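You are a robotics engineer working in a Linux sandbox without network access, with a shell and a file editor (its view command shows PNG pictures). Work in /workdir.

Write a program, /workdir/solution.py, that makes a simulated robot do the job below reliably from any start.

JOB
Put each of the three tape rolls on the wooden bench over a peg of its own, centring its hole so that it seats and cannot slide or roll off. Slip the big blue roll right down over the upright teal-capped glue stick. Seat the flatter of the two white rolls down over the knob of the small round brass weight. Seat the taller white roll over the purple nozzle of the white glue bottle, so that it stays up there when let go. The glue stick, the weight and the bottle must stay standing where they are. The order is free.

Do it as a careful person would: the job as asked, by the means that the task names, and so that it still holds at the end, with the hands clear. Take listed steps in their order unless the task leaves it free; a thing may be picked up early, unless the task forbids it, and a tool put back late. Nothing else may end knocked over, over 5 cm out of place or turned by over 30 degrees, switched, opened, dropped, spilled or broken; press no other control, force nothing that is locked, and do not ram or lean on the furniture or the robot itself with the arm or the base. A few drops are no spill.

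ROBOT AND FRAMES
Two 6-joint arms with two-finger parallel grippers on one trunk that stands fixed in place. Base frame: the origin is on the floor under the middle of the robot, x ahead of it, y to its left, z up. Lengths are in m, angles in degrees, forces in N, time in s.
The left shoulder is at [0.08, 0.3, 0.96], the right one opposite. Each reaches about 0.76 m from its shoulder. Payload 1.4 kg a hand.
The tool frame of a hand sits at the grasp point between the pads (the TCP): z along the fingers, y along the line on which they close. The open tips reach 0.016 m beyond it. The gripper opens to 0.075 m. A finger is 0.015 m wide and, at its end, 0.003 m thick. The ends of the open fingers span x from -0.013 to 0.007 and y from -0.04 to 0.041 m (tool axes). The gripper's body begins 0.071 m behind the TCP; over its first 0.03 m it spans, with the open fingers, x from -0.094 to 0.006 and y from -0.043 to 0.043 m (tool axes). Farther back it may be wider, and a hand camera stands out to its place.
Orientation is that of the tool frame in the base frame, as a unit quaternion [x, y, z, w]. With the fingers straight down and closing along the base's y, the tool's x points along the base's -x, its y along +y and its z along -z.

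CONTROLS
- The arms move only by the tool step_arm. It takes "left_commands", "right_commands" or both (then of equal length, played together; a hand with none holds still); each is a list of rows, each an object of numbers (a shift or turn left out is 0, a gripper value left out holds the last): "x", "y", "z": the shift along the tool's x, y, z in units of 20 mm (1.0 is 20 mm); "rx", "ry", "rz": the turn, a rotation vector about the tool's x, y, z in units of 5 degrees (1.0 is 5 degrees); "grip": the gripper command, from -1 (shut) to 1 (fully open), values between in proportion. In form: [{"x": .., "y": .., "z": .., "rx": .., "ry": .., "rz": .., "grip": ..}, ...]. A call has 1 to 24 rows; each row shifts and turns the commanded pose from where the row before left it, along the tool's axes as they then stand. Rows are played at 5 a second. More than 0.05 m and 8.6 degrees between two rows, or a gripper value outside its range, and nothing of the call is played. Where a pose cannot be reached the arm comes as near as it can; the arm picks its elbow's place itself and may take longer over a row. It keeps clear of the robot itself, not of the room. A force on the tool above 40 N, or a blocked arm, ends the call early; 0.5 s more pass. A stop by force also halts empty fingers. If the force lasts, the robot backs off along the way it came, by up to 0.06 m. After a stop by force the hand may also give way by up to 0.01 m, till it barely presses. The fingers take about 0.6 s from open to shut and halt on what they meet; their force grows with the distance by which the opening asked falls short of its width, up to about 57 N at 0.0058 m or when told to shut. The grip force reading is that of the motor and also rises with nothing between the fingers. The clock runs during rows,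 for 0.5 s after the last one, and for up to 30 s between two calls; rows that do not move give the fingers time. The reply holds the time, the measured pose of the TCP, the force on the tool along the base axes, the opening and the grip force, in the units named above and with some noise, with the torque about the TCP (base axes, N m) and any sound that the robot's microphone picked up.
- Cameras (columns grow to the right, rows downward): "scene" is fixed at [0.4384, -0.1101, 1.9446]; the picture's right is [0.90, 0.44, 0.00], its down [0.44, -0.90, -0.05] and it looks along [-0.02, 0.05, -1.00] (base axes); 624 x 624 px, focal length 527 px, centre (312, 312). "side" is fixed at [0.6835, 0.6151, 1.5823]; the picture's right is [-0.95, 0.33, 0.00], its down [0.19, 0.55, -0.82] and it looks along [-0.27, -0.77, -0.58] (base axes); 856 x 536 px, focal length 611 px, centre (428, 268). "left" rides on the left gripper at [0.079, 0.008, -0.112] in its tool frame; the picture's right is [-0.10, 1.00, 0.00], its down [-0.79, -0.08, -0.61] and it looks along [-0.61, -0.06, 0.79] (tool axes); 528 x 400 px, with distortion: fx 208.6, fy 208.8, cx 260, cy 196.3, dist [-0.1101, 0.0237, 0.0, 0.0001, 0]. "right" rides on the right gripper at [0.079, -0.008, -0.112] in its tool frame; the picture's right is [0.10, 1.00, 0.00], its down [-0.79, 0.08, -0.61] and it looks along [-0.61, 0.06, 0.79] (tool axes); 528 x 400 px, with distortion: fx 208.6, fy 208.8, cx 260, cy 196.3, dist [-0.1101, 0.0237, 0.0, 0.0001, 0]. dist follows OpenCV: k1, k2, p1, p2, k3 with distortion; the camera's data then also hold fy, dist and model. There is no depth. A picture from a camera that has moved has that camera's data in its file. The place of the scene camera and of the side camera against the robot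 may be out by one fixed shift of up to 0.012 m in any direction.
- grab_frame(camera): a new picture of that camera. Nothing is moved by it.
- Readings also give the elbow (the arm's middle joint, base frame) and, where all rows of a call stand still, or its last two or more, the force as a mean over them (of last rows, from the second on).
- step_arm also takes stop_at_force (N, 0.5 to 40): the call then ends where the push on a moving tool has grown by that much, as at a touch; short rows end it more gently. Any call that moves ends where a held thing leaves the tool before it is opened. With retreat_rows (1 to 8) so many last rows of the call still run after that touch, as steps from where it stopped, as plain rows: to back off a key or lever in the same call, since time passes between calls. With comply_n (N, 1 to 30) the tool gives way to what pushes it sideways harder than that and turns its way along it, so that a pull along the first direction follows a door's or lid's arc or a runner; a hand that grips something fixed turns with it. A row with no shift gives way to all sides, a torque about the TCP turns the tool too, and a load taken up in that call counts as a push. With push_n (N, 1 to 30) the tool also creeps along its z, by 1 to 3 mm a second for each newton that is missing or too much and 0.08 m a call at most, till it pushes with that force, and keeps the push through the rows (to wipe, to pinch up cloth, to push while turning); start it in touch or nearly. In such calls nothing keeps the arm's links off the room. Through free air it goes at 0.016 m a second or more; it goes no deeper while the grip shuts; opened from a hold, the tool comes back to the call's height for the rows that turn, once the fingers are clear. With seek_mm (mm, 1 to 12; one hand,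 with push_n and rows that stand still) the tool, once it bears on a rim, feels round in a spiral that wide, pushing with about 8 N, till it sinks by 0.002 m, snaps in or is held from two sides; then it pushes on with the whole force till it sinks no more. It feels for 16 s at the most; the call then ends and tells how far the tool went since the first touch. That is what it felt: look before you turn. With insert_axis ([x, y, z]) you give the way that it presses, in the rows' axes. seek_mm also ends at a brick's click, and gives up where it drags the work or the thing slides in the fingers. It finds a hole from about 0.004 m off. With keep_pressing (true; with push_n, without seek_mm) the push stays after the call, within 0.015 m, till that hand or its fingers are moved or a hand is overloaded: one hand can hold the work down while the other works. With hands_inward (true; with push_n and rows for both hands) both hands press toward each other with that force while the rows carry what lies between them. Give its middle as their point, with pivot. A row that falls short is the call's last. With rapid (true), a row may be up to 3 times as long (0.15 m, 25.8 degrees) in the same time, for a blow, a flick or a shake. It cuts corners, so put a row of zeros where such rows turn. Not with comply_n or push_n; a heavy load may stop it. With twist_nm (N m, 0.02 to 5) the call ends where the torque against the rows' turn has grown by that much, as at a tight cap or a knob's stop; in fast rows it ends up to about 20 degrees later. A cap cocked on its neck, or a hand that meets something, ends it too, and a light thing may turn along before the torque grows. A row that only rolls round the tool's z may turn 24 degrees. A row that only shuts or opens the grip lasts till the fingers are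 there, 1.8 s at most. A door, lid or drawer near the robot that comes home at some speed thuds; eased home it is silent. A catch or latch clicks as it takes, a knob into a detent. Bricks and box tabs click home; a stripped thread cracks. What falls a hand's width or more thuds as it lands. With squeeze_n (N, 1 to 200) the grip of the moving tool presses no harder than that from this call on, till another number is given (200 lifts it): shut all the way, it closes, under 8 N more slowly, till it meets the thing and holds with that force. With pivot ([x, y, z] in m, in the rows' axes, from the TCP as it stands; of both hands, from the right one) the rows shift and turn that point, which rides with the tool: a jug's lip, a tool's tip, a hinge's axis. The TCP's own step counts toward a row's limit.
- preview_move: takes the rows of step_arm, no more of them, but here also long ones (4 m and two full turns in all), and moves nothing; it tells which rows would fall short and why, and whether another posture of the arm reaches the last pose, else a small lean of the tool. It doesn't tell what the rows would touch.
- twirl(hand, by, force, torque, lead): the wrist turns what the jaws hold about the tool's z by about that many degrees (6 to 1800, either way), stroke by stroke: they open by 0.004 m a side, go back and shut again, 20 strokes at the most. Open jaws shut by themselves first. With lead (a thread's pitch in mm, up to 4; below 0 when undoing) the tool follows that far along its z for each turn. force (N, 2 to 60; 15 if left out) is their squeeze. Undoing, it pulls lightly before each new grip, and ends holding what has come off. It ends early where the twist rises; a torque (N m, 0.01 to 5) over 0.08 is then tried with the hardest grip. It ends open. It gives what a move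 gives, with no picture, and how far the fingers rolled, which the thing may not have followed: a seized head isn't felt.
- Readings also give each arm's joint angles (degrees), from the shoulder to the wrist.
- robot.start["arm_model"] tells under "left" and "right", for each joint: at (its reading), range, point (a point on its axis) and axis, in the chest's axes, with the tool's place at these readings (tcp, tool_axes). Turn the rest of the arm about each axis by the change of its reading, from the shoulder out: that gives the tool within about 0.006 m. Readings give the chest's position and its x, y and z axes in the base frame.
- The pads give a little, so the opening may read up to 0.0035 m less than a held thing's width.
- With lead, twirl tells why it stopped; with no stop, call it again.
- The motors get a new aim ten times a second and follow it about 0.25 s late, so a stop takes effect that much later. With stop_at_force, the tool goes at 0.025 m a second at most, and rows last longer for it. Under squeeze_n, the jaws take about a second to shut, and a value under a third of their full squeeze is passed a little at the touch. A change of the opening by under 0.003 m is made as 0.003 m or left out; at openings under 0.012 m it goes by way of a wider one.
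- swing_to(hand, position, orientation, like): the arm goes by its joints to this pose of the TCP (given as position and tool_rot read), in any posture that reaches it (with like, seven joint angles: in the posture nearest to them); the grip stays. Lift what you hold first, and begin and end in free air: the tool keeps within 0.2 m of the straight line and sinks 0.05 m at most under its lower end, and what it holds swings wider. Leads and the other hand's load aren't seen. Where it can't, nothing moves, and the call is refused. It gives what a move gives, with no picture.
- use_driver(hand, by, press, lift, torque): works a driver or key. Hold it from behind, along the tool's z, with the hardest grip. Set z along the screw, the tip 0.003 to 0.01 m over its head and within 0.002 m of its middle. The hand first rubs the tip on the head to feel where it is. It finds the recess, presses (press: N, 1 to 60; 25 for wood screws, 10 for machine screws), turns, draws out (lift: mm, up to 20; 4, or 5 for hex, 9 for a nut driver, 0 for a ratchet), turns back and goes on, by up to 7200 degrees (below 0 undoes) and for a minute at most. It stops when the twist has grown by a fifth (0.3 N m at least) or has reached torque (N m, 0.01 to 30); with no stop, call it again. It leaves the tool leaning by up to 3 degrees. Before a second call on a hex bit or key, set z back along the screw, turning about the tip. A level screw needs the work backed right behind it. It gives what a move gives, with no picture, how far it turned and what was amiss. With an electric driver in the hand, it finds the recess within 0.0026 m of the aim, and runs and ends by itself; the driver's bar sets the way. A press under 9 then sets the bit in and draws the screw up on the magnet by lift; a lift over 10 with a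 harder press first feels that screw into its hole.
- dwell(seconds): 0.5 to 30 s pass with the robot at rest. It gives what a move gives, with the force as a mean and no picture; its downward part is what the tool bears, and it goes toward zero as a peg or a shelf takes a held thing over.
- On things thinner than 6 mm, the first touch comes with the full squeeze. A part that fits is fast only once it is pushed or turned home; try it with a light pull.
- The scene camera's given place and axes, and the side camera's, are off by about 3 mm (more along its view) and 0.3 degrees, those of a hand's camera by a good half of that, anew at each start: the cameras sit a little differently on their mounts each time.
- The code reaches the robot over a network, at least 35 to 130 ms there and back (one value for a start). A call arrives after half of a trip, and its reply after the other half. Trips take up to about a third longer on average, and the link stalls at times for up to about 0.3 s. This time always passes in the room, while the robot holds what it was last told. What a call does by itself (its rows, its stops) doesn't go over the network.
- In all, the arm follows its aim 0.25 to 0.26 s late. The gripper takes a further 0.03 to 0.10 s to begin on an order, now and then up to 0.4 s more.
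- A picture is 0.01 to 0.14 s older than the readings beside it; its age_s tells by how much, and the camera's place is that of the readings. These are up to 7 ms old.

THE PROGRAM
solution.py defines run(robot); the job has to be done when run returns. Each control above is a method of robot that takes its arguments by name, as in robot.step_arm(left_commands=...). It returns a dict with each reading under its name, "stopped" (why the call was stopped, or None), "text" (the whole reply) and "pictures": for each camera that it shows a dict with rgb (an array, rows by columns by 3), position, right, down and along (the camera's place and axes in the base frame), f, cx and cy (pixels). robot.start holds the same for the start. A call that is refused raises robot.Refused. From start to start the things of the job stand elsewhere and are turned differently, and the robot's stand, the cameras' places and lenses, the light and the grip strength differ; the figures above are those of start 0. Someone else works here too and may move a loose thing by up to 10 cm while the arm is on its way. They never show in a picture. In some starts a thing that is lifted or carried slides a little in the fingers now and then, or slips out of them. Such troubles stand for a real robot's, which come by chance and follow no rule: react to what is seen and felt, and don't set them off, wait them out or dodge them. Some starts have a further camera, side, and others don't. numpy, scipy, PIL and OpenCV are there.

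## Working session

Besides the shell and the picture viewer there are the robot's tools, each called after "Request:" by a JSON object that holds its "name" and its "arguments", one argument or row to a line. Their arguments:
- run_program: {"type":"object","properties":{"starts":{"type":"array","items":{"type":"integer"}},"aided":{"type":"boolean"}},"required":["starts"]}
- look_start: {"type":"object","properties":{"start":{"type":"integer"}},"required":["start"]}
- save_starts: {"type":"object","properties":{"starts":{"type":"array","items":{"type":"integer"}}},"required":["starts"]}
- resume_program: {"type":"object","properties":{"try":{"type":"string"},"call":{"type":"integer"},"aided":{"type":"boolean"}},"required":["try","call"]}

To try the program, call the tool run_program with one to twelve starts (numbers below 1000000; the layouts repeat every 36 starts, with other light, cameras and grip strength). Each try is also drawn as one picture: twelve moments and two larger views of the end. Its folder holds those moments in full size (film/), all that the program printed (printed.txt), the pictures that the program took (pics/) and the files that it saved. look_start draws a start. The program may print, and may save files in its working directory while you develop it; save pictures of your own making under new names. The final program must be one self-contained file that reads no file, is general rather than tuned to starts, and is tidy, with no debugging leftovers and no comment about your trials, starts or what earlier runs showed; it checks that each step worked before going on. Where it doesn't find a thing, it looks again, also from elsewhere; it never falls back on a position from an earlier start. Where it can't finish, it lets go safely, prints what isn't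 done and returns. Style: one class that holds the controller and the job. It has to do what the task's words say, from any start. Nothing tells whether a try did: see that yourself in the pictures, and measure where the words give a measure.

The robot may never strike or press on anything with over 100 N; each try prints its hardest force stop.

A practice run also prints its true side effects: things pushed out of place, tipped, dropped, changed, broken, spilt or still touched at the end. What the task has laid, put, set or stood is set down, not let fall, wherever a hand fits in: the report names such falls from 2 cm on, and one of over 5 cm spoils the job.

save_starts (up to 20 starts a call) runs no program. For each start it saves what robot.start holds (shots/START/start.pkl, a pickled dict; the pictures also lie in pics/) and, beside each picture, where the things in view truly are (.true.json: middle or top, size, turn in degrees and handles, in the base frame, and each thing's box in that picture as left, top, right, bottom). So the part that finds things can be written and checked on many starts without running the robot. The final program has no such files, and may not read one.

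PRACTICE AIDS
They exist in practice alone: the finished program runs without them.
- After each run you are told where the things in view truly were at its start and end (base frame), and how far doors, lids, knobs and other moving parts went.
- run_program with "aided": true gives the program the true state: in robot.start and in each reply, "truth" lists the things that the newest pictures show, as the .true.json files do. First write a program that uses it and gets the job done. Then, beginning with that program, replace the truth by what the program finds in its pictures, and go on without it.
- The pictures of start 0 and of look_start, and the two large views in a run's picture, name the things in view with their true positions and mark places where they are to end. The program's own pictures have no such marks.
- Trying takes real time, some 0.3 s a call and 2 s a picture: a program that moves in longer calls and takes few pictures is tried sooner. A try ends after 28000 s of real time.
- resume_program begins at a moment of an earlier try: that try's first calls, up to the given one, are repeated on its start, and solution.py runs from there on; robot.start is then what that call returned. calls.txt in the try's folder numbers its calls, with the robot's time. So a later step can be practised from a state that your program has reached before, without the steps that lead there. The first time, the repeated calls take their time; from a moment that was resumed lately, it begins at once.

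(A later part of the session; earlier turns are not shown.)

Request:
{"name": "run_program", "arguments": {
  "starts": [2076,2077,2078,2079,2080,2081,2082,2083,2084,2085,2086,2087]
}}

```text
start 2076: the program ran to its end; ended at 212 s after 97 calls; force stops 0; side effects: none; picture: runs/041_start2076/film.png
truly, at the start (base frame, m): masking tape middle [0.495, 0.2, 0.892], turned 0.0 degrees; glue stick middle [0.493, 0.098, 0.928], turned -81.0 degrees; narrow tape roll middle [0.404, 0.029, 0.886], turned 124.0 degrees; brass paper weight middle [0.668, 0.034, 0.902], turned 110.0 degrees; medium tape roll middle [0.468, -0.117, 0.892], turned -58.0 degrees; glue bottle middle [0.61, -0.202, 0.967], turned 11.0 degrees; light pad middle [0.61, 0.51, 0.888], turned -90.0 degrees; right press bench drawer middle [0.608, 0.133, 0.741], slid to 0.0 (shut 0.0, open 0.385); light pad key middle [0.52, 0.662, 0.897], slid to -0.0 (shut 0.0, open 0.002)
truly, at the end (base frame, m): masking tape middle [0.489, 0.094, 0.892], turned 0.0 degrees; glue stick middle [0.493, 0.098, 0.928], turned -81.0 degrees; narrow tape roll middle [0.668, 0.033, 0.907], turned 159.0 degrees; brass paper weight middle [0.669, 0.034, 0.902], turned 110.0 degrees; medium tape roll middle [0.612, -0.2, 1.042], turned -72.0 degrees; glue bottle middle [0.61, -0.202, 0.967], turned 11.0 degrees; light pad middle [0.61, 0.51, 0.888], turned -90.0 degrees
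truly, parts that move: right press bench drawer slides from 0 (shut) to 385 (open) mm: 0 at the start, 0 to 0 on the way, 0 at the end; light pad key slides from 0 (shut) to 2 (open) mm: -0 at the start, -0 to -0 on the way, -0 at the end; screw press platen slides from 0 (shut) to 60 (open) mm: 0 at the start, 0 to 0 on the way, 0 at the end; screw press bar turns from 0 (shut) to 200 (open) degrees: 0 at the start, 0 to 0 on the way, 0 at the end

start 2077: the program ran to its end; ended at 187 s after 94 calls; force stops 0; side effects: none; picture: runs/041_start2077/film.png
truly, at the start (base frame, m): masking tape middle [0.548, 0.259, 0.892], turned -79.0 degrees; glue stick middle [0.556, 0.163, 0.928], turned -3.0 degrees; narrow tape roll middle [0.475, 0.067, 0.886], turned -101.0 degrees; brass paper weight middle [0.42, -0.084, 0.902], turned -157.0 degrees; medium tape roll middle [0.53, -0.116, 0.892], turned 77.0 degrees; glue bottle middle [0.574, -0.208, 0.967], turned 31.0 degrees; light pad middle [0.56, 0.51, 0.888], turned -90.0 degrees; right press bench drawer middle [0.558, 0.133, 0.741], slid to 0.0 (shut 0.0, open 0.385)
truly, at the end (base frame, m): masking tape middle [0.557, 0.168, 0.892], turned -102.0 degrees; glue stick middle [0.556, 0.163, 0.928], turned -3.0 degrees; narrow tape roll middle [0.419, -0.084, 0.907], turned -119.0 degrees; brass paper weight middle [0.42, -0.084, 0.902], turned -157.0 degrees; medium tape roll middle [0.574, -0.208, 1.042], turned 75.0 degrees; glue bottle middle [0.574, -0.208, 0.967], turned 31.0 degrees; light pad middle [0.56, 0.51, 0.888], turned -90.0 degrees
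truly, parts that move: right press bench drawer slides from 0 (shut) to 385 (open) mm: 0 at the start, 0 to 0 on the way, 0 at the end; light pad key slides from 0 (shut) to 2 (open) mm: -0 at the start, -0 to -0 on the way, -0 at the end; screw press platen slides from 0 (shut) to 60 (open) mm: 0 at the start, 0 to 0 on the way, 0 at the end; screw press bar turns from 0 (shut) to 200 (open) degrees: 0 at the start, 0 to 0 on the way, 0 at the end

start 2078: the program ran to its end; ended at 201 s after 97 calls; force stops 0; side effects: none; picture: runs/041_start2078/film.png
truly, at the start (base frame, m): masking tape middle [0.458, 0.139, 0.892], turned -57.0 degrees; glue stick middle [0.639, 0.089, 0.928], turned 119.0 degrees; narrow tape roll middle [0.498, 0.004, 0.886], turned -138.0 degrees; brass paper weight middle [0.647, -0.102, 0.902], turned -161.0 degrees; medium tape roll middle [0.511, -0.141, 0.892], turned -180.0 degrees; glue bottle middle [0.584, -0.294, 0.967], turned -85.0 degrees; light pad middle [0.61, 0.51, 0.888], turned -90.0 degrees; right press bench drawer middle [0.608, 0.133, 0.741], slid to 0.0 (shut 0.0, open 0.385)
truly, at the end (base frame, m): masking tape middle [0.633, 0.085, 0.892], turned -56.0 degrees; glue stick middle [0.639, 0.089, 0.928], turned 119.0 degrees; narrow tape roll middle [0.647, -0.102, 0.907], turned -154.0 degrees; brass paper weight middle [0.647, -0.102, 0.902], turned -161.0 degrees; medium tape roll middle [0.586, -0.294, 1.042], turned 161.0 degrees; glue bottle middle [0.584, -0.294, 0.967], turned -85.0 degrees; light pad middle [0.61, 0.51, 0.888], turned -90.0 degrees
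truly, parts that move: right press bench drawer slides from 0 (shut) to 385 (open) mm: 0 at the start, 0 to 0 on the way, 0 at the end; screw press platen slides from 0 (shut) to 60 (open) mm: 0 at the start, 0 to 0 on the way, 0 at the end; screw press bar turns from 0 (shut) to 200 (open) degrees: 0 at the start, 0 to 0 on the way, 0 at the end

start 2079: the program ran to its end; ended at 264 s after 128 calls; force stops 0; side effects: none; picture: runs/041_start2079/film.png
truly, at the start (base frame, m): masking tape middle [0.533, 0.172, 0.892], turned -114.0 degrees; glue stick middle [0.57, 0.016, 0.928], turned -127.0 degrees; narrow tape roll middle [0.554, -0.066, 0.886], turned -176.0 degrees; brass paper weight middle [0.624, -0.055, 0.902], turned -170.0 degrees; medium tape roll middle [0.51, -0.263, 0.892], turned 32.0 degrees; glue bottle middle [0.633, -0.21, 0.967], turned -98.0 degrees; light pad middle [0.61, 0.51, 0.888], turned -90.0 degrees; right press bench drawer middle [0.608, 0.133, 0.741], slid to 0.0 (shut 0.0, open 0.385)
truly, at the end (base frame, m): masking tape middle [0.57, 0.028, 0.892], turned -113.0 degrees; glue stick middle [0.57, 0.016, 0.928], turned -127.0 degrees; narrow tape roll middle [0.623, -0.056, 0.907], turned -178.0 degrees; brass paper weight middle [0.624, -0.055, 0.902], turned -170.0 degrees; medium tape roll middle [0.632, -0.211, 1.042], turned 35.0 degrees; glue bottle middle [0.633, -0.21, 0.967], turned -99.0 degrees; light pad middle [0.61, 0.51, 0.888], turned -90.0 degrees
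truly, parts that move: right press bench drawer slides from 0 (shut) to 385 (open) mm: 0 at the start, 0 to 0 on the way, 0 at the end; screw press platen slides from 0 (shut) to 60 (open) mm: 0 at the start, 0 to 0 on the way, 0 at the end; screw press bar turns from 0 (shut) to 200 (open) degrees: 0 at the start, 0 to 0 on the way, 0 at the end; light pad key slides from 0 (shut) to 2 (open) mm: -0 at the start, -0 to -0 on the way, -0 at the end
Setback: the blue roll has left the fingers.
Setback: the blue roll has left the fingers.

start 2080: the program ran to its end; ended at 236 s after 110 calls; force stops 0; side effects: none; picture: runs/041_start2080/film.png
truly, at the start (base frame, m): masking tape middle [0.483, 0.252, 0.892], turned -93.0 degrees; glue stick middle [0.509, 0.136, 0.928], turned -148.0 degrees; narrow tape roll middle [0.412, 0.014, 0.886], turned 46.0 degrees; brass paper weight middle [0.455, -0.066, 0.902], turned 7.0 degrees; medium tape roll middle [0.48, -0.218, 0.892], turned 11.0 degrees; glue bottle middle [0.623, -0.155, 0.967], turned 30.0 degrees; right press bench drawer middle [0.558, 0.183, 0.741], slid to 0.0 (shut 0.0, open 0.385); light pad middle [0.56, 0.56, 0.888], turned -90.0 degrees; light pad key middle [0.47, 0.712, 0.897], slid to -0.0 (shut 0.0, open 0.002)
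truly, at the end (base frame, m): masking tape middle [0.503, 0.132, 0.892], turned -110.0 degrees; glue stick middle [0.509, 0.136, 0.928], turned -148.0 degrees; narrow tape roll middle [0.456, -0.065, 0.907], turned 35.0 degrees; brass paper weight middle [0.455, -0.066, 0.902], turned 7.0 degrees; medium tape roll middle [0.623, -0.155, 1.042], turned 15.0 degrees; glue bottle middle [0.623, -0.155, 0.967], turned 30.0 degrees; light pad middle [0.56, 0.56, 0.888], turned -90.0 degrees
truly, parts that move: right press bench drawer slides from 0 (shut) to 385 (open) mm: 0 at the start, 0 to 0 on the way, 0 at the end; light pad key slides from 0 (shut) to 2 (open) mm: -0 at the start, -0 to -0 on the way, -0 at the end; screw press platen slides from 0 (shut) to 60 (open) mm: 0 at the start, 0 to 0 on the way, 0 at the end; screw press bar turns from 0 (shut) to 200 (open) degrees: 0 at the start, 0 to 0 on the way, 0 at the end
Setback: the left arm was stopped: stopped in row 6 (left hand): the held thing left the tool; the commanded pose is now the measured one.
Setback: the blue roll has left the fingers.

start 2081: the program ran to its end; ended at 219 s after 99 calls; force stops 0; side effects: none; picture: runs/041_start2081/film.png
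truly, at the start (base frame, m): masking tape middle [0.453, 0.189, 0.892], turned -74.0 degrees; glue stick middle [0.638, 0.121, 0.928], turned 38.0 degrees; narrow tape roll middle [0.459, 0.021, 0.886], turned -163.0 degrees; brass paper weight middle [0.646, -0.094, 0.902], turned 10.0 degrees; medium tape roll middle [0.551, -0.151, 0.892], turned 3.0 degrees; glue bottle middle [0.555, -0.276, 0.967], turned 57.0 degrees; light pad middle [0.61, 0.51, 0.888], turned -90.0 degrees; right press bench drawer middle [0.608, 0.133, 0.741], slid to 0.0 (shut 0.0, open 0.385)
truly, at the end (base frame, m): masking tape middle [0.637, 0.115, 0.893], turned -88.0 degrees; glue stick middle [0.638, 0.121, 0.928], turned 38.0 degrees; narrow tape roll middle [0.646, -0.094, 0.907], turned 168.0 degrees; brass paper weight middle [0.646, -0.094, 0.902], turned 10.0 degrees; medium tape roll middle [0.557, -0.275, 1.042], turned -11.0 degrees; glue bottle middle [0.555, -0.276, 0.967], turned 57.0 degrees; light pad middle [0.61, 0.51, 0.888], turned -90.0 degrees
truly, parts that move: right press bench drawer slides from 0 (shut) to 385 (open) mm: 0 at the start, 0 to 0 on the way, 0 at the end; screw press platen slides from 0 (shut) to 60 (open) mm: 0 at the start, 0 to 0 on the way, 0 at the end; screw press bar turns from 0 (shut) to 200 (open) degrees: 0 at the start, 0 to 0 on the way, 0 at the end

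start 2082: the program ran to its end; ended at 214 s after 104 calls; force stops 0; side effects: none; picture: runs/041_start2082/film.png
truly, at the start (base frame, m): masking tape middle [0.555, 0.207, 0.892], turned -106.0 degrees; glue stick middle [0.652, 0.061, 0.928], turned 38.0 degrees; narrow tape roll middle [0.525, 0.002, 0.886], turned 171.0 degrees; brass paper weight middle [0.589, -0.074, 0.902], turned -62.0 degrees; medium tape roll middle [0.507, -0.128, 0.892], turned 36.0 degrees; glue bottle middle [0.718, -0.273, 0.967], turned 179.0 degrees; light pad middle [0.71, 0.51, 0.888], turned -90.0 degrees; right press bench drawer middle [0.708, 0.133, 0.741], slid to 0.0 (shut 0.0, open 0.385); light pad key middle [0.62, 0.662, 0.897], slid to -0.0 (shut 0.0, open 0.002)
truly, at the end (base frame, m): masking tape middle [0.646, 0.057, 0.892], turned -119.0 degrees; glue stick middle [0.652, 0.061, 0.928], turned 38.0 degrees; narrow tape roll middle [0.589, -0.074, 0.907], turned 161.0 degrees; brass paper weight middle [0.589, -0.074, 0.902], turned -62.0 degrees; medium tape roll middle [0.718, -0.273, 1.042], turned 16.0 degrees; glue bottle middle [0.718, -0.273, 0.967], turned 179.0 degrees
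truly, parts that move: right press bench drawer slides from 0 (shut) to 385 (open) mm: 0 at the start, 0 to 0 on the way, 0 at the end; light pad key slides from 0 (shut) to 2 (open) mm: -0 at the start, -0 to -0 on the way, -0 at the end; screw press platen slides from 0 (shut) to 60 (open) mm: 0 at the start, 0 to 0 on the way, 0 at the end; screw press bar turns from 0 (shut) to 200 (open) degrees: 0 at the start, 0 to 0 on the way, 0 at the end

start 2083: the program ran to its end; ended at 201 s after 98 calls; force stops 0; side effects: none; picture: runs/041_start2083/film.png
truly, at the start (base frame, m): masking tape middle [0.437, 0.197, 0.892], turned -85.0 degrees; glue stick middle [0.487, 0.032, 0.928], turned 135.0 degrees; narrow tape roll middle [0.42, -0.122, 0.886], turned -83.0 degrees; brass paper weight middle [0.517, -0.146, 0.902], turned 177.0 degrees; medium tape roll middle [0.409, -0.224, 0.892], turned 94.0 degrees; glue bottle middle [0.505, -0.334, 0.967], turned 150.0 degrees; light pad middle [0.61, 0.46, 0.888], turned -90.0 degrees; light pad key middle [0.52, 0.612, 0.897], slid to -0.0 (shut 0.0, open 0.002); right press bench drawer middle [0.608, 0.083, 0.741], slid to 0.0 (shut 0.0, open 0.385)
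truly, at the end (base frame, m): masking tape middle [0.48, 0.033, 0.892], turned -134.0 degrees; glue stick middle [0.487, 0.032, 0.928], turned 135.0 degrees; narrow tape roll middle [0.517, -0.146, 0.907], turned -90.0 degrees; brass paper weight middle [0.517, -0.146, 0.902], turned 177.0 degrees; medium tape roll middle [0.508, -0.334, 1.042], turned 78.0 degrees; glue bottle middle [0.505, -0.334, 0.967], turned 150.0 degrees; light pad middle [0.61, 0.46, 0.888], turned -90.0 degrees; light pad key middle [0.52, 0.612, 0.897], slid to -0.0 (shut 0.0, open 0.002)
truly, parts that move: light pad key slides from 0 (shut) to 2 (open) mm: -0 at the start, -0 to -0 on the way, -0 at the end; right press bench drawer slides from 0 (shut) to 385 (open) mm: 0 at the start, 0 to 0 on the way, 0 at the end; screw press platen slides from 0 (shut) to 60 (open) mm: 0 at the start, 0 to 0 on the way, 0 at the end; screw press bar turns from 0 (shut) to 200 (open) degrees: 0 at the start, 0 to 0 on the way, 0 at the end

start 2084: the program ran to its end; ended at 208 s after 101 calls; force stops 0; side effects: none; picture: runs/041_start2084/film.png
truly, at the start (base frame, m): masking tape middle [0.485, 0.182, 0.892], turned 67.0 degrees; glue stick middle [0.52, 0.055, 0.928], turned -65.0 degrees; narrow tape roll middle [0.395, -0.102, 0.886], turned 176.0 degrees; brass paper weight middle [0.51, -0.092, 0.902], turned 149.0 degrees; medium tape roll middle [0.492, -0.304, 0.892], turned -24.0 degrees; glue bottle middle [0.514, -0.188, 0.967], turned 165.0 degrees; light pad middle [0.56, 0.46, 0.888], turned -90.0 degrees; light pad key middle [0.47, 0.612, 0.897], slid to -0.0 (shut 0.0, open 0.002); right press bench drawer middle [0.558, 0.083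, 0.741], slid to 0.0 (shut 0.0, open 0.385)
truly, at the end (base frame, m): masking tape middle [0.521, 0.061, 0.892], turned 55.0 degrees; glue stick middle [0.52, 0.055, 0.928], turned -65.0 degrees; narrow tape roll middle [0.51, -0.092, 0.907], turned -174.0 degrees; brass paper weight middle [0.51, -0.092, 0.902], turned 149.0 degrees; medium tape roll middle [0.515, -0.187, 1.042], turned -10.0 degrees; glue bottle middle [0.514, -0.188, 0.967], turned 165.0 degrees; light pad middle [0.56, 0.46, 0.888], turned -90.0 degrees; light pad key middle [0.47, 0.612, 0.897], slid to -0.0 (shut 0.0, open 0.002)
truly, parts that move: light pad key slides from 0 (shut) to 2 (open) mm: -0 at the start, -0 to -0 on the way, -0 at the end; right press bench drawer slides from 0 (shut) to 385 (open) mm: 0 at the start, 0 to 0 on the way, 0 at the end; screw press platen slides from 0 (shut) to 60 (open) mm: 0 at the start, 0 to 0 on the way, 0 at the end; screw press bar turns from 0 (shut) to 200 (open) degrees: 0 at the start, 0 to 0 on the way, 0 at the end

start 2085: the program ran to its end; ended at 211 s after 97 calls; force stops 0; side effects: none; picture: runs/041_start2085/film.png
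truly, at the start (base frame, m): masking tape middle [0.432, 0.236, 0.892], turned 13.0 degrees; glue stick middle [0.638, 0.21, 0.928], turned -31.0 degrees; narrow tape roll middle [0.463, 0.072, 0.886], turned -6.0 degrees; brass paper weight middle [0.579, 0.066, 0.902], turned 148.0 degrees; medium tape roll middle [0.509, -0.064, 0.892], turned 119.0 degrees; glue bottle middle [0.551, -0.192, 0.967], turned -156.0 degrees; right press bench drawer middle [0.608, 0.233, 0.741], slid to 0.0 (shut 0.0, open 0.385); light pad middle [0.61, 0.61, 0.888], turned -90.0 degrees
truly, at the end (base frame, m): masking tape middle [0.635, 0.205, 0.893], turned -8.0 degrees; glue stick middle [0.638, 0.21, 0.928], turned -31.0 degrees; narrow tape roll middle [0.579, 0.066, 0.907], turned 0.0 degrees; brass paper weight middle [0.579, 0.066, 0.902], turned 148.0 degrees; medium tape roll middle [0.55, -0.191, 1.042], turned 103.0 degrees; glue bottle middle [0.551, -0.192, 0.967], turned -156.0 degrees
truly, parts that move: right press bench drawer slides from 0 (shut) to 385 (open) mm: 0 at the start, 0 to 0 on the way, 0 at the end; screw press platen slides from 0 (shut) to 60 (open) mm: 0 at the start, 0 to 0 on the way, 0 at the end; screw press bar turns from 0 (shut) to 200 (open) degrees: 0 at the start, 0 to 0 on the way, 0 at the end

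start 2086: the program ran to its end; ended at 190 s after 94 calls; force stops 0; side effects: none; picture: runs/041_start2086/film.png
truly, at the start (base frame, m): masking tape middle [0.458, 0.195, 0.892], turned 126.0 degrees; glue stick middle [0.573, 0.117, 0.928], turned 23.0 degrees; narrow tape roll middle [0.459, 0.053, 0.886], turned -79.0 degrees; brass paper weight middle [0.59, -0.057, 0.902], turned -104.0 degrees; medium tape roll middle [0.486, -0.126, 0.892], turned 89.0 degrees; glue bottle middle [0.613, -0.138, 0.967], turned 161.0 degrees; light pad middle [0.61, 0.51, 0.888], turned -90.0 degrees; right press bench drawer middle [0.608, 0.133, 0.741], slid to 0.0 (shut 0.0, open 0.385); light pad key middle [0.52, 0.662, 0.897], slid to -0.0 (shut 0.0, open 0.002)
truly, at the end (base frame, m): masking tape middle [0.572, 0.113, 0.892], turned 112.0 degrees; glue stick middle [0.573, 0.117, 0.928], turned 23.0 degrees; narrow tape roll middle [0.591, -0.057, 0.907], turned -91.0 degrees; brass paper weight middle [0.591, -0.057, 0.902], turned -104.0 degrees; medium tape roll middle [0.613, -0.138, 1.042], turned 93.0 degrees; glue bottle middle [0.613, -0.138, 0.967], turned 161.0 degrees; light pad middle [0.61, 0.51, 0.888], turned -90.0 degrees
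truly, parts that move: right press bench drawer slides from 0 (shut) to 385 (open) mm: 0 at the start, 0 to 0 on the way, 0 at the end; light pad key slides from 0 (shut) to 2 (open) mm: -0 at the start, -0 to -0 on the way, -0 at the end; screw press platen slides from 0 (shut) to 60 (open) mm: 0 at the start, 0 to 0 on the way, 0 at the end; screw press bar turns from 0 (shut) to 200 (open) degrees: 0 at the start, 0 to 0 on the way, 0 at the end

start 2087: the program ran to its end; ended at 210 s after 96 calls; force stops 0; side effects: none; picture: runs/041_start2087/film.png
truly, at the start (base frame, m): masking tape middle [0.48, 0.34, 0.892], turned -127.0 degrees; glue stick middle [0.652, 0.128, 0.928], turned -17.0 degrees; narrow tape roll middle [0.468, 0.004, 0.886], turned -78.0 degrees; brass paper weight middle [0.569, -0.001, 0.902], turned -69.0 degrees; medium tape roll middle [0.452, -0.165, 0.892], turned -62.0 degrees; glue bottle middle [0.541, -0.181, 0.967], turned -25.0 degrees; light pad key middle [0.52, 0.762, 0.897], slid to -0.0 (shut 0.0, open 0.002); light pad middle [0.61, 0.61, 0.888], turned -90.0 degrees; heat press dial middle [0.455, 0.96, 0.92], turned to 0.0 degrees (shut 0.0, open 180.0); right press bench drawer middle [0.608, 0.233, 0.741], slid to 0.0 (shut 0.0, open 0.385)
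truly, at the end (base frame, m): masking tape middle [0.637, 0.131, 0.892], turned -171.0 degrees; glue stick middle [0.652, 0.128, 0.928], turned -17.0 degrees; narrow tape roll middle [0.569, -0.001, 0.907], turned -73.0 degrees; brass paper weight middle [0.569, -0.001, 0.902], turned -69.0 degrees; medium tape roll middle [0.541, -0.181, 1.042], turned -67.0 degrees; glue bottle middle [0.541, -0.181, 0.967], turned -25.0 degrees
truly, parts that move: light pad key slides from 0 (shut) to 2 (open) mm: -0 at the start, -0 to -0 on the way, -0 at the end; heat press dial turns from 0 (shut) to 180 (open) degrees: 0 at the start, 0 to 0 on the way, 0 at the end; right press bench drawer slides from 0 (shut) to 385 (open) mm: 0 at the start, 0 to 0 on the way, 0 at the end; screw press platen slides from 0 (shut) to 60 (open) mm: 0 at the start, 0 to 0 on the way, 0 at the end; screw press bar turns from 0 (shut) to 200 (open) degrees: 0 at the start, 0 to 0 on the way, 0 at the end
```

Request:
{"name": "run_program", "arguments": {
  "starts": [2052,2053,2054,2055,2056,2057,2058,2059,2060,2061,2062,2063]
}}

```text
start 2052: the program ran to its end; ended at 199 s after 95 calls; force stops 0; side effects: none; picture: runs/042_start2052/film.png
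truly, at the start (base frame, m): masking tape middle [0.434, 0.201, 0.892], turned -97.0 degrees; glue stick middle [0.624, -0.039, 0.928], turned 58.0 degrees; narrow tape roll middle [0.475, -0.113, 0.886], turned 153.0 degrees; brass paper weight middle [0.602, -0.145, 0.902], turned 36.0 degrees; medium tape roll middle [0.424, -0.218, 0.892], turned -21.0 degrees; glue bottle middle [0.525, -0.321, 0.967], turned 108.0 degrees; light pad middle [0.61, 0.46, 0.888], turned -90.0 degrees; light pad key middle [0.52, 0.612, 0.897], slid to -0.0 (shut 0.0, open 0.002); right press bench drawer middle [0.608, 0.083, 0.741], slid to 0.0 (shut 0.0, open 0.385)
truly, at the end (base frame, m): masking tape middle [0.624, -0.033, 0.892], turned -127.0 degrees; glue stick middle [0.624, -0.039, 0.928], turned 58.0 degrees; narrow tape roll middle [0.601, -0.146, 0.907], turned 144.0 degrees; brass paper weight middle [0.602, -0.145, 0.902], turned 36.0 degrees; medium tape roll middle [0.526, -0.321, 1.042], turned -37.0 degrees; glue bottle middle [0.525, -0.321, 0.967], turned 108.0 degrees; light pad middle [0.61, 0.46, 0.888], turned -90.0 degrees; light pad key middle [0.52, 0.612, 0.897], slid to -0.0 (shut 0.0, open 0.002)
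truly, parts that move: light pad key slides from 0 (shut) to 2 (open) mm: -0 at the start, -0 to -0 on the way, -0 at the end; right press bench drawer slides from 0 (shut) to 385 (open) mm: 0 at the start, 0 to 0 on the way, 0 at the end; screw press platen slides from 0 (shut) to 60 (open) mm: 0 at the start, 0 to 0 on the way, 0 at the end; screw press bar turns from 0 (shut) to 200 (open) degrees: 0 at the start, 0 to 0 on the way, 0 at the end

start 2053: the program ran to its end; ended at 204 s after 97 calls; force stops 0; side effects: none; picture: runs/042_start2053/film.png
truly, at the start (base frame, m): masking tape middle [0.584, 0.168, 0.892], turned -74.0 degrees; glue stick middle [0.503, 0.063, 0.928], turned 82.0 degrees; narrow tape roll middle [0.43, 0.001, 0.886], turned 130.0 degrees; brass paper weight middle [0.5, -0.088, 0.902], turned -64.0 degrees; medium tape roll middle [0.482, -0.198, 0.892], turned -46.0 degrees; glue bottle middle [0.659, -0.162, 0.967], turned -142.0 degrees; light pad middle [0.61, 0.51, 0.888], turned -90.0 degrees; right press bench drawer middle [0.608, 0.133, 0.741], slid to 0.0 (shut 0.0, open 0.385); light pad key middle [0.52, 0.662, 0.897], slid to -0.0 (shut 0.0, open 0.002)
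truly, at the end (base frame, m): masking tape middle [0.499, 0.066, 0.892], turned -49.0 degrees; glue stick middle [0.503, 0.063, 0.928], turned 82.0 degrees; narrow tape roll middle [0.501, -0.088, 0.907], turned 117.0 degrees; brass paper weight middle [0.5, -0.088, 0.902], turned -65.0 degrees; medium tape roll middle [0.661, -0.162, 1.042], turned -37.0 degrees; glue bottle middle [0.659, -0.162, 0.967], turned -142.0 degrees; light pad middle [0.61, 0.51, 0.888], turned -90.0 degrees
truly, parts that move: right press bench drawer slides from 0 (shut) to 385 (open) mm: 0 at the start, 0 to 0 on the way, 0 at the end; light pad key slides from 0 (shut) to 2 (open) mm: -0 at the start, -0 to -0 on the way, -0 at the end; screw press platen slides from 0 (shut) to 60 (open) mm: 0 at the start, 0 to 0 on the way, 0 at the end; screw press bar turns from 0 (shut) to 200 (open) degrees: 0 at the start, 0 to 0 on the way, 0 at the end

start 2054: the program ran to its end; ended at 194 s after 97 calls; force stops 0; side effects: none; picture: runs/042_start2054/film.png
truly, at the start (base frame, m): masking tape middle [0.537, 0.153, 0.892], turned -75.0 degrees; glue stick middle [0.487, 0.056, 0.928], turned -94.0 degrees; narrow tape roll middle [0.446, -0.127, 0.886], turned -170.0 degrees; brass paper weight middle [0.55, -0.05, 0.902], turned -94.0 degrees; medium tape roll middle [0.468, -0.229, 0.892], turned -132.0 degrees; glue bottle middle [0.494, -0.317, 0.967], turned 53.0 degrees; light pad middle [0.56, 0.46, 0.888], turned -90.0 degrees; light pad key middle [0.47, 0.612, 0.897], slid to -0.0 (shut 0.0, open 0.002); right press bench drawer middle [0.558, 0.083, 0.741], slid to 0.0 (shut 0.0, open 0.385)
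truly, at the end (base frame, m): masking tape middle [0.488, 0.062, 0.892], turned -79.0 degrees; glue stick middle [0.487, 0.056, 0.928], turned -94.0 degrees; narrow tape roll middle [0.551, -0.05, 0.907], turned -167.0 degrees; brass paper weight middle [0.55, -0.05, 0.902], turned -94.0 degrees; medium tape roll middle [0.495, -0.317, 1.042], turned -115.0 degrees; glue bottle middle [0.494, -0.317, 0.967], turned 53.0 degrees; light pad middle [0.56, 0.46, 0.888], turned -90.0 degrees
truly, parts that move: light pad key slides from 0 (shut) to 2 (open) mm: -0 at the start, -0 to -0 on the way, -0 at the end; right press bench drawer slides from 0 (shut) to 385 (open) mm: 0 at the start, 0 to 0 on the way, 0 at the end; screw press platen slides from 0 (shut) to 60 (open) mm: 0 at the start, 0 to 0 on the way, 0 at the end; screw press bar turns from 0 (shut) to 200 (open) degrees: 0 at the start, 0 to 0 on the way, 0 at the end

start 2055: the program ran to its end; ended at 216 s after 99 calls; force stops 0; side effects: none; picture: runs/042_start2055/film.png
truly, at the start (base frame, m): masking tape middle [0.507, 0.066, 0.892], turned -65.0 degrees; glue stick middle [0.623, -0.053, 0.928], turned 76.0 degrees; narrow tape roll middle [0.417, -0.116, 0.886], turned -8.0 degrees; brass paper weight middle [0.678, -0.137, 0.902], turned 133.0 degrees; medium tape roll middle [0.529, -0.27, 0.892], turned -42.0 degrees; glue bottle middle [0.503, -0.138, 0.967], turned -113.0 degrees; light pad middle [0.61, 0.46, 0.888], turned -90.0 degrees; light pad key middle [0.52, 0.612, 0.897], slid to -0.0 (shut 0.0, open 0.002); right press bench drawer middle [0.608, 0.083, 0.741], slid to 0.0 (shut 0.0, open 0.385)
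truly, at the end (base frame, m): masking tape middle [0.619, -0.047, 0.892], turned -79.0 degrees; glue stick middle [0.623, -0.053, 0.928], turned 76.0 degrees; narrow tape roll middle [0.678, -0.137, 0.907], turned -10.0 degrees; brass paper weight middle [0.678, -0.137, 0.902], turned 133.0 degrees; medium tape roll middle [0.502, -0.139, 1.042], turned -26.0 degrees; glue bottle middle [0.503, -0.138, 0.967], turned -113.0 degrees; light pad middle [0.61, 0.46, 0.888], turned -90.0 degrees; light pad key middle [0.52, 0.612, 0.897], slid to -0.0 (shut 0.0, open 0.002)
truly, parts that move: light pad key slides from 0 (shut) to 2 (open) mm: -0 at the start, -0 to -0 on the way, -0 at the end; right press bench drawer slides from 0 (shut) to 385 (open) mm: 0 at the start, 0 to 0 on the way, 0 at the end; screw press platen slides from 0 (shut) to 60 (open) mm: 0 at the start, 0 to 0 on the way, 0 at the end; screw press bar turns from 0 (shut) to 200 (open) degrees: 0 at the start, 0 to 0 on the way, 0 at the end

start 2056: the program ran to its end; ended at 213 s after 97 calls; force stops 0; side effects: none; picture: runs/042_start2056/film.png
truly, at the start (base frame, m): masking tape middle [0.601, 0.214, 0.892], turned 174.0 degrees; glue stick middle [0.512, 0.085, 0.928], turned -43.0 degrees; narrow tape roll middle [0.467, -0.041, 0.886], turned 60.0 degrees; brass paper weight middle [0.59, 0.099, 0.902], turned 58.0 degrees; medium tape roll middle [0.458, -0.283, 0.892], turned 30.0 degrees; glue bottle middle [0.562, -0.146, 0.967], turned -149.0 degrees; light pad middle [0.61, 0.51, 0.888], turned -90.0 degrees; right press bench drawer middle [0.608, 0.133, 0.741], slid to 0.0 (shut 0.0, open 0.385); light pad key middle [0.52, 0.662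, 0.897], slid to -0.0 (shut 0.0, open 0.002)
truly, at the end (base frame, m): masking tape middle [0.5, 0.087, 0.892], turned 134.0 degrees; glue stick middle [0.512, 0.085, 0.928], turned -43.0 degrees; narrow tape roll middle [0.59, 0.098, 0.907], turned 99.0 degrees; brass paper weight middle [0.59, 0.099, 0.902], turned 58.0 degrees; medium tape roll middle [0.562, -0.147, 1.042], turned 45.0 degrees; glue bottle middle [0.562, -0.146, 0.967], turned -149.0 degrees; light pad middle [0.61, 0.51, 0.888], turned -90.0 degrees
truly, parts that move: right press bench drawer slides from 0 (shut) to 385 (open) mm: 0 at the start, 0 to 0 on the way, 0 at the end; light pad key slides from 0 (shut) to 2 (open) mm: -0 at the start, -0 to -0 on the way, -0 at the end; screw press platen slides from 0 (shut) to 60 (open) mm: 0 at the start, 0 to 0 on the way, 0 at the end; screw press bar turns from 0 (shut) to 200 (open) degrees: 0 at the start, 0 to 0 on the way, 0 at the end

start 2057: the program ran to its end; ended at 224 s after 111 calls; force stops 0; side effects: none; picture: runs/042_start2057/film.png
truly, at the start (base frame, m): masking tape middle [0.547, 0.221, 0.892], turned -162.0 degrees; glue stick middle [0.65, 0.07, 0.928], turned 71.0 degrees; narrow tape roll middle [0.534, 0.043, 0.886], turned 154.0 degrees; brass paper weight middle [0.599, -0.046, 0.902], turned 81.0 degrees; medium tape roll middle [0.574, -0.13, 0.892], turned 15.0 degrees; glue bottle middle [0.589, -0.266, 0.967], turned 70.0 degrees; light pad middle [0.71, 0.51, 0.888], turned -90.0 degrees; right press bench drawer middle [0.708, 0.133, 0.741], slid to 0.0 (shut 0.0, open 0.385); light pad key middle [0.62, 0.662, 0.897], slid to -0.0 (shut 0.0, open 0.002)
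truly, at the end (base frame, m): masking tape middle [0.653, 0.075, 0.892], turned -172.0 degrees; glue stick middle [0.65, 0.07, 0.928], turned 71.0 degrees; narrow tape roll middle [0.598, -0.046, 0.907], turned 139.0 degrees; brass paper weight middle [0.599, -0.046, 0.902], turned 81.0 degrees; medium tape roll middle [0.587, -0.265, 1.042], turned -2.0 degrees; glue bottle middle [0.589, -0.266, 0.967], turned 70.0 degrees
truly, parts that move: right press bench drawer slides from 0 (shut) to 385 (open) mm: 0 at the start, 0 to 0 on the way, 0 at the end; light pad key slides from 0 (shut) to 2 (open) mm: -0 at the start, -0 to -0 on the way, -0 at the end; screw press platen slides from 0 (shut) to 60 (open) mm: 0 at the start, 0 to 0 on the way, 0 at the end; screw press bar turns from 0 (shut) to 200 (open) degrees: 0 at the start, 0 to 0 on the way, 0 at the end

start 2058: the program ran to its end; ended at 204 s after 98 calls; force stops 0; side effects: none; picture: runs/042_start2058/film.png
truly, at the start (base frame, m): masking tape middle [0.462, 0.076, 0.892], turned 55.0 degrees; glue stick middle [0.645, -0.026, 0.928], turned 3.0 degrees; narrow tape roll middle [0.49, -0.06, 0.886], turned -84.0 degrees; brass paper weight middle [0.616, -0.102, 0.902], turned 1.0 degrees; medium tape roll middle [0.506, -0.172, 0.892], turned -27.0 degrees; glue bottle middle [0.545, -0.323, 0.967], turned 68.0 degrees; light pad middle [0.61, 0.46, 0.888], turned -90.0 degrees; light pad key middle [0.52, 0.612, 0.897], slid to -0.0 (shut 0.0, open 0.002); right press bench drawer middle [0.608, 0.083, 0.741], slid to 0.0 (shut 0.0, open 0.385)
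truly, at the end (base frame, m): masking tape middle [0.633, -0.016, 0.892], turned 48.0 degrees; glue stick middle [0.645, -0.026, 0.928], turned 3.0 degrees; narrow tape roll middle [0.616, -0.102, 0.907], turned -93.0 degrees; brass paper weight middle [0.617, -0.102, 0.902], turned 1.0 degrees; medium tape roll middle [0.547, -0.323, 1.042], turned -46.0 degrees; glue bottle middle [0.545, -0.323, 0.967], turned 68.0 degrees; light pad middle [0.61, 0.46, 0.888], turned -90.0 degrees; light pad key middle [0.52, 0.612, 0.897], slid to -0.0 (shut 0.0, open 0.002)
truly, parts that move: light pad key slides from 0 (shut) to 2 (open) mm: -0 at the start, -0 to -0 on the way, -0 at the end; right press bench drawer slides from 0 (shut) to 385 (open) mm: 0 at the start, 0 to 0 on the way, 0 at the end; screw press platen slides from 0 (shut) to 60 (open) mm: 0 at the start, 0 to 0 on the way, 0 at the end; screw press bar turns from 0 (shut) to 200 (open) degrees: 0 at the start, 0 to 0 on the way, 0 at the end

start 2059: the program ran to its end; ended at 215 s after 106 calls; force stops 0; side effects: none; picture: runs/042_start2059/film.png
truly, at the start (base frame, m): masking tape middle [0.478, 0.219, 0.892], turned -54.0 degrees; glue stick middle [0.528, 0.035, 0.928], turned 61.0 degrees; narrow tape roll middle [0.499, -0.033, 0.886], turned -40.0 degrees; brass paper weight middle [0.646, -0.15, 0.902], turned -130.0 degrees; medium tape roll middle [0.408, -0.113, 0.892], turned 140.0 degrees; glue bottle middle [0.645, -0.252, 0.967], turned 26.0 degrees; light pad middle [0.61, 0.51, 0.888], turned -90.0 degrees; right press bench drawer middle [0.608, 0.133, 0.741], slid to 0.0 (shut 0.0, open 0.385); light pad key middle [0.52, 0.662, 0.897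], slid to -0.0 (shut 0.0, open 0.002)
truly, at the end (base frame, m): masking tape middle [0.524, 0.03, 0.892], turned -72.0 degrees; glue stick middle [0.528, 0.035, 0.928], turned 61.0 degrees; narrow tape roll middle [0.647, -0.15, 0.907], turned -67.0 degrees; brass paper weight middle [0.647, -0.15, 0.902], turned -130.0 degrees; medium tape roll middle [0.649, -0.251, 1.042], turned 115.0 degrees; glue bottle middle [0.645, -0.252, 0.967], turned 26.0 degrees; light pad middle [0.61, 0.51, 0.888], turned -90.0 degrees
truly, parts that move: right press bench drawer slides from 0 (shut) to 385 (open) mm: 0 at the start, 0 to 0 on the way, 0 at the end; light pad key slides from 0 (shut) to 2 (open) mm: -0 at the start, -0 to -0 on the way, -0 at the end; screw press platen slides from 0 (shut) to 60 (open) mm: 0 at the start, 0 to 0 on the way, 0 at the end; screw press bar turns from 0 (shut) to 200 (open) degrees: 0 at the start, 0 to 0 on the way, 0 at the end

start 2060: the program ran to its end; ended at 241 s after 101 calls; force stops 0; side effects: none; picture: runs/042_start2060/film.png
truly, at the start (base frame, m): masking tape middle [0.686, 0.238, 0.892], turned 136.0 degrees; glue stick middle [0.729, 0.054, 0.928], turned -180.0 degrees; narrow tape roll middle [0.552, -0.097, 0.886], turned -107.0 degrees; brass paper weight middle [0.743, -0.013, 0.902], turned 108.0 degrees; medium tape roll middle [0.542, -0.259, 0.892], turned 36.0 degrees; glue bottle middle [0.758, -0.222, 0.967], turned 125.0 degrees; light pad middle [0.71, 0.51, 0.888], turned -90.0 degrees; right press bench drawer middle [0.708, 0.133, 0.741], slid to 0.0 (shut 0.0, open 0.385); light pad key middle [0.62, 0.662, 0.897], slid to -0.0 (shut 0.0, open 0.002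)
truly, at the end (base frame, m): masking tape middle [0.715, 0.064, 0.892], turned 120.0 degrees; glue stick middle [0.729, 0.054, 0.928], turned -180.0 degrees; narrow tape roll middle [0.744, -0.013, 0.907], turned -107.0 degrees; brass paper weight middle [0.743, -0.013, 0.902], turned 108.0 degrees; medium tape roll middle [0.757, -0.223, 1.042], turned 58.0 degrees; glue bottle middle [0.758, -0.222, 0.967], turned 124.0 degrees
truly, parts that move: right press bench drawer slides from 0 (shut) to 385 (open) mm: 0 at the start, 0 to 0 on the way, 0 at the end; light pad key slides from 0 (shut) to 2 (open) mm: -0 at the start, -0 to -0 on the way, -0 at the end; screw press platen slides from 0 (shut) to 60 (open) mm: 0 at the start, 0 to 0 on the way, 0 at the end; screw press bar turns from 0 (shut) to 200 (open) degrees: 0 at the start, 0 to 0 on the way, 0 at the end

start 2061: the program ran to its end; ended at 211 s after 108 calls; force stops 0; side effects: none; picture: runs/042_start2061/film.png
truly, at the start (base frame, m): masking tape middle [0.501, 0.121, 0.892], turned 109.0 degrees; glue stick middle [0.627, 0.06, 0.928], turned -100.0 degrees; narrow tape roll middle [0.507, -0.013, 0.886], turned -32.0 degrees; brass paper weight middle [0.646, -0.091, 0.902], turned -5.0 degrees; medium tape roll middle [0.607, -0.184, 0.892], turned 79.0 degrees; glue bottle middle [0.643, -0.28, 0.967], turned 26.0 degrees; light pad middle [0.61, 0.51, 0.888], turned -90.0 degrees; right press bench drawer middle [0.608, 0.133, 0.741], slid to 0.0 (shut 0.0, open 0.385)
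truly, at the end (base frame, m): masking tape middle [0.622, 0.055, 0.892], turned 106.0 degrees; glue stick middle [0.627, 0.06, 0.928], turned -100.0 degrees; narrow tape roll middle [0.646, -0.091, 0.907], turned -46.0 degrees; brass paper weight middle [0.646, -0.091, 0.902], turned -5.0 degrees; medium tape roll middle [0.643, -0.279, 1.042], turned 79.0 degrees; glue bottle middle [0.643, -0.28, 0.967], turned 26.0 degrees; light pad middle [0.61, 0.51, 0.888], turned -90.0 degrees
truly, parts that move: right press bench drawer slides from 0 (shut) to 385 (open) mm: 0 at the start, 0 to 0 on the way, 0 at the end; screw press platen slides from 0 (shut) to 60 (open) mm: 0 at the start, 0 to 0 on the way, 0 at the end; screw press bar turns from 0 (shut) to 200 (open) degrees: 0 at the start, 0 to 0 on the way, 0 at the end

start 2062: the program ran to its end; ended at 211 s after 100 calls; force stops 0; side effects: none; picture: runs/042_start2062/film.png
truly, at the start (base frame, m): masking tape middle [0.4, 0.175, 0.892], turned 5.0 degrees; glue stick middle [0.612, 0.131, 0.928], turned -40.0 degrees; narrow tape roll middle [0.469, 0.036, 0.886], turned -147.0 degrees; brass paper weight middle [0.553, 0.008, 0.902], turned 107.0 degrees; medium tape roll middle [0.503, -0.142, 0.892], turned 109.0 degrees; glue bottle middle [0.599, -0.075, 0.967], turned 20.0 degrees; right press bench drawer middle [0.558, 0.183, 0.741], slid to 0.0 (shut 0.0, open 0.385); light pad middle [0.56, 0.56, 0.888], turned -90.0 degrees; light pad key middle [0.47, 0.712, 0.897], slid to -0.0 (shut 0.0, open 0.002); silicone release board middle [0.75, 0.255, 0.88], turned 0.0 degrees
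truly, at the end (base frame, m): masking tape middle [0.595, 0.133, 0.893], turned -21.0 degrees; glue stick middle [0.612, 0.131, 0.928], turned -40.0 degrees; narrow tape roll middle [0.552, 0.009, 0.907], turned -145.0 degrees; brass paper weight middle [0.553, 0.008, 0.902], turned 107.0 degrees; medium tape roll middle [0.599, -0.076, 1.042], turned 112.0 degrees; glue bottle middle [0.599, -0.075, 0.967], turned 20.0 degrees; light pad middle [0.56, 0.56, 0.888], turned -90.0 degrees
truly, parts that move: right press bench drawer slides from 0 (shut) to 385 (open) mm: 0 at the start, 0 to 0 on the way, 0 at the end; light pad key slides from 0 (shut) to 2 (open) mm: -0 at the start, -0 to -0 on the way, -0 at the end; screw press platen slides from 0 (shut) to 60 (open) mm: 0 at the start, 0 to 0 on the way, 0 at the end; screw press bar turns from 0 (shut) to 200 (open) degrees: 0 at the start, 0 to 0 on the way, 0 at the end

start 2063: the program ran to its end; ended at 216 s after 110 calls; force stops 0; side effects: none; picture: runs/042_start2063/film.png
truly, at the start (base frame, m): masking tape middle [0.517, 0.227, 0.892], turned 68.0 degrees; glue stick middle [0.651, 0.095, 0.928], turned -76.0 degrees; narrow tape roll middle [0.477, 0.038, 0.886], turned -87.0 degrees; brass paper weight middle [0.61, -0.017, 0.902], turned -173.0 degrees; medium tape roll middle [0.445, -0.104, 0.892], turned 119.0 degrees; glue bottle middle [0.626, -0.177, 0.967], turned 117.0 degrees; light pad middle [0.61, 0.51, 0.888], turned -90.0 degrees; right press bench drawer middle [0.608, 0.133, 0.741], slid to 0.0 (shut 0.0, open 0.385); light pad key middle [0.52, 0.662, 0.897], slid to -0.0 (shut 0.0, open 0.002)
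truly, at the end (base frame, m): masking tape middle [0.641, 0.095, 0.893], turned 36.0 degrees; glue stick middle [0.651, 0.095, 0.928], turned -76.0 degrees; narrow tape roll middle [0.61, -0.017, 0.907], turned -99.0 degrees; brass paper weight middle [0.61, -0.017, 0.902], turned -173.0 degrees; medium tape roll middle [0.626, -0.177, 1.042], turned 105.0 degrees; glue bottle middle [0.626, -0.177, 0.967], turned 117.0 degrees; light pad middle [0.61, 0.51, 0.888], turned -90.0 degrees
truly, parts that move: right press bench drawer slides from 0 (shut) to 385 (open) mm: 0 at the start, 0 to 0 on the way, 0 at the end; light pad key slides from 0 (shut) to 2 (open) mm: -0 at the start, -0 to -0 on the way, -0 at the end; screw press platen slides from 0 (shut) to 60 (open) mm: 0 at the start, 0 to 0 on the way, 0 at the end; screw press bar turns from 0 (shut) to 200 (open) degrees: 0 at the start, 0 to 0 on the way, 0 at the end
```

```bash
cd /workdir && ls runs/041_start2080/pics/*.png | xargs -n1 basename | sed 's/.png//' | tr '\n' ' '
```

```text
000_left 000_right 000_scene 000_side 001_scene 008_left 009_right 010_scene 014_left 017_left 019_left 028_scene 032_left 035_left 037_left 042_left 043_scene 046_left 048_left 052_left 062_left 066_scene 070_right 072_right 074_right 083_right 084_scene 086_right 088_right 092_right 099_right 102_scene 105_right 108_right 110_right 114_right 115_scene 117_right 120_right 123_right 130_right 133_scene 
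```

```bash
cd /workdir && cmp solution.py dev/final_candidate_4.py && echo same && wc -l solution.py && python3 -m py_compile solution.py && grep -n -i -E "open\(|imwrite|pickle|truth|debug|np\.save|np\.load" solution.py | head
```

```text
same
1609 solution.py
```

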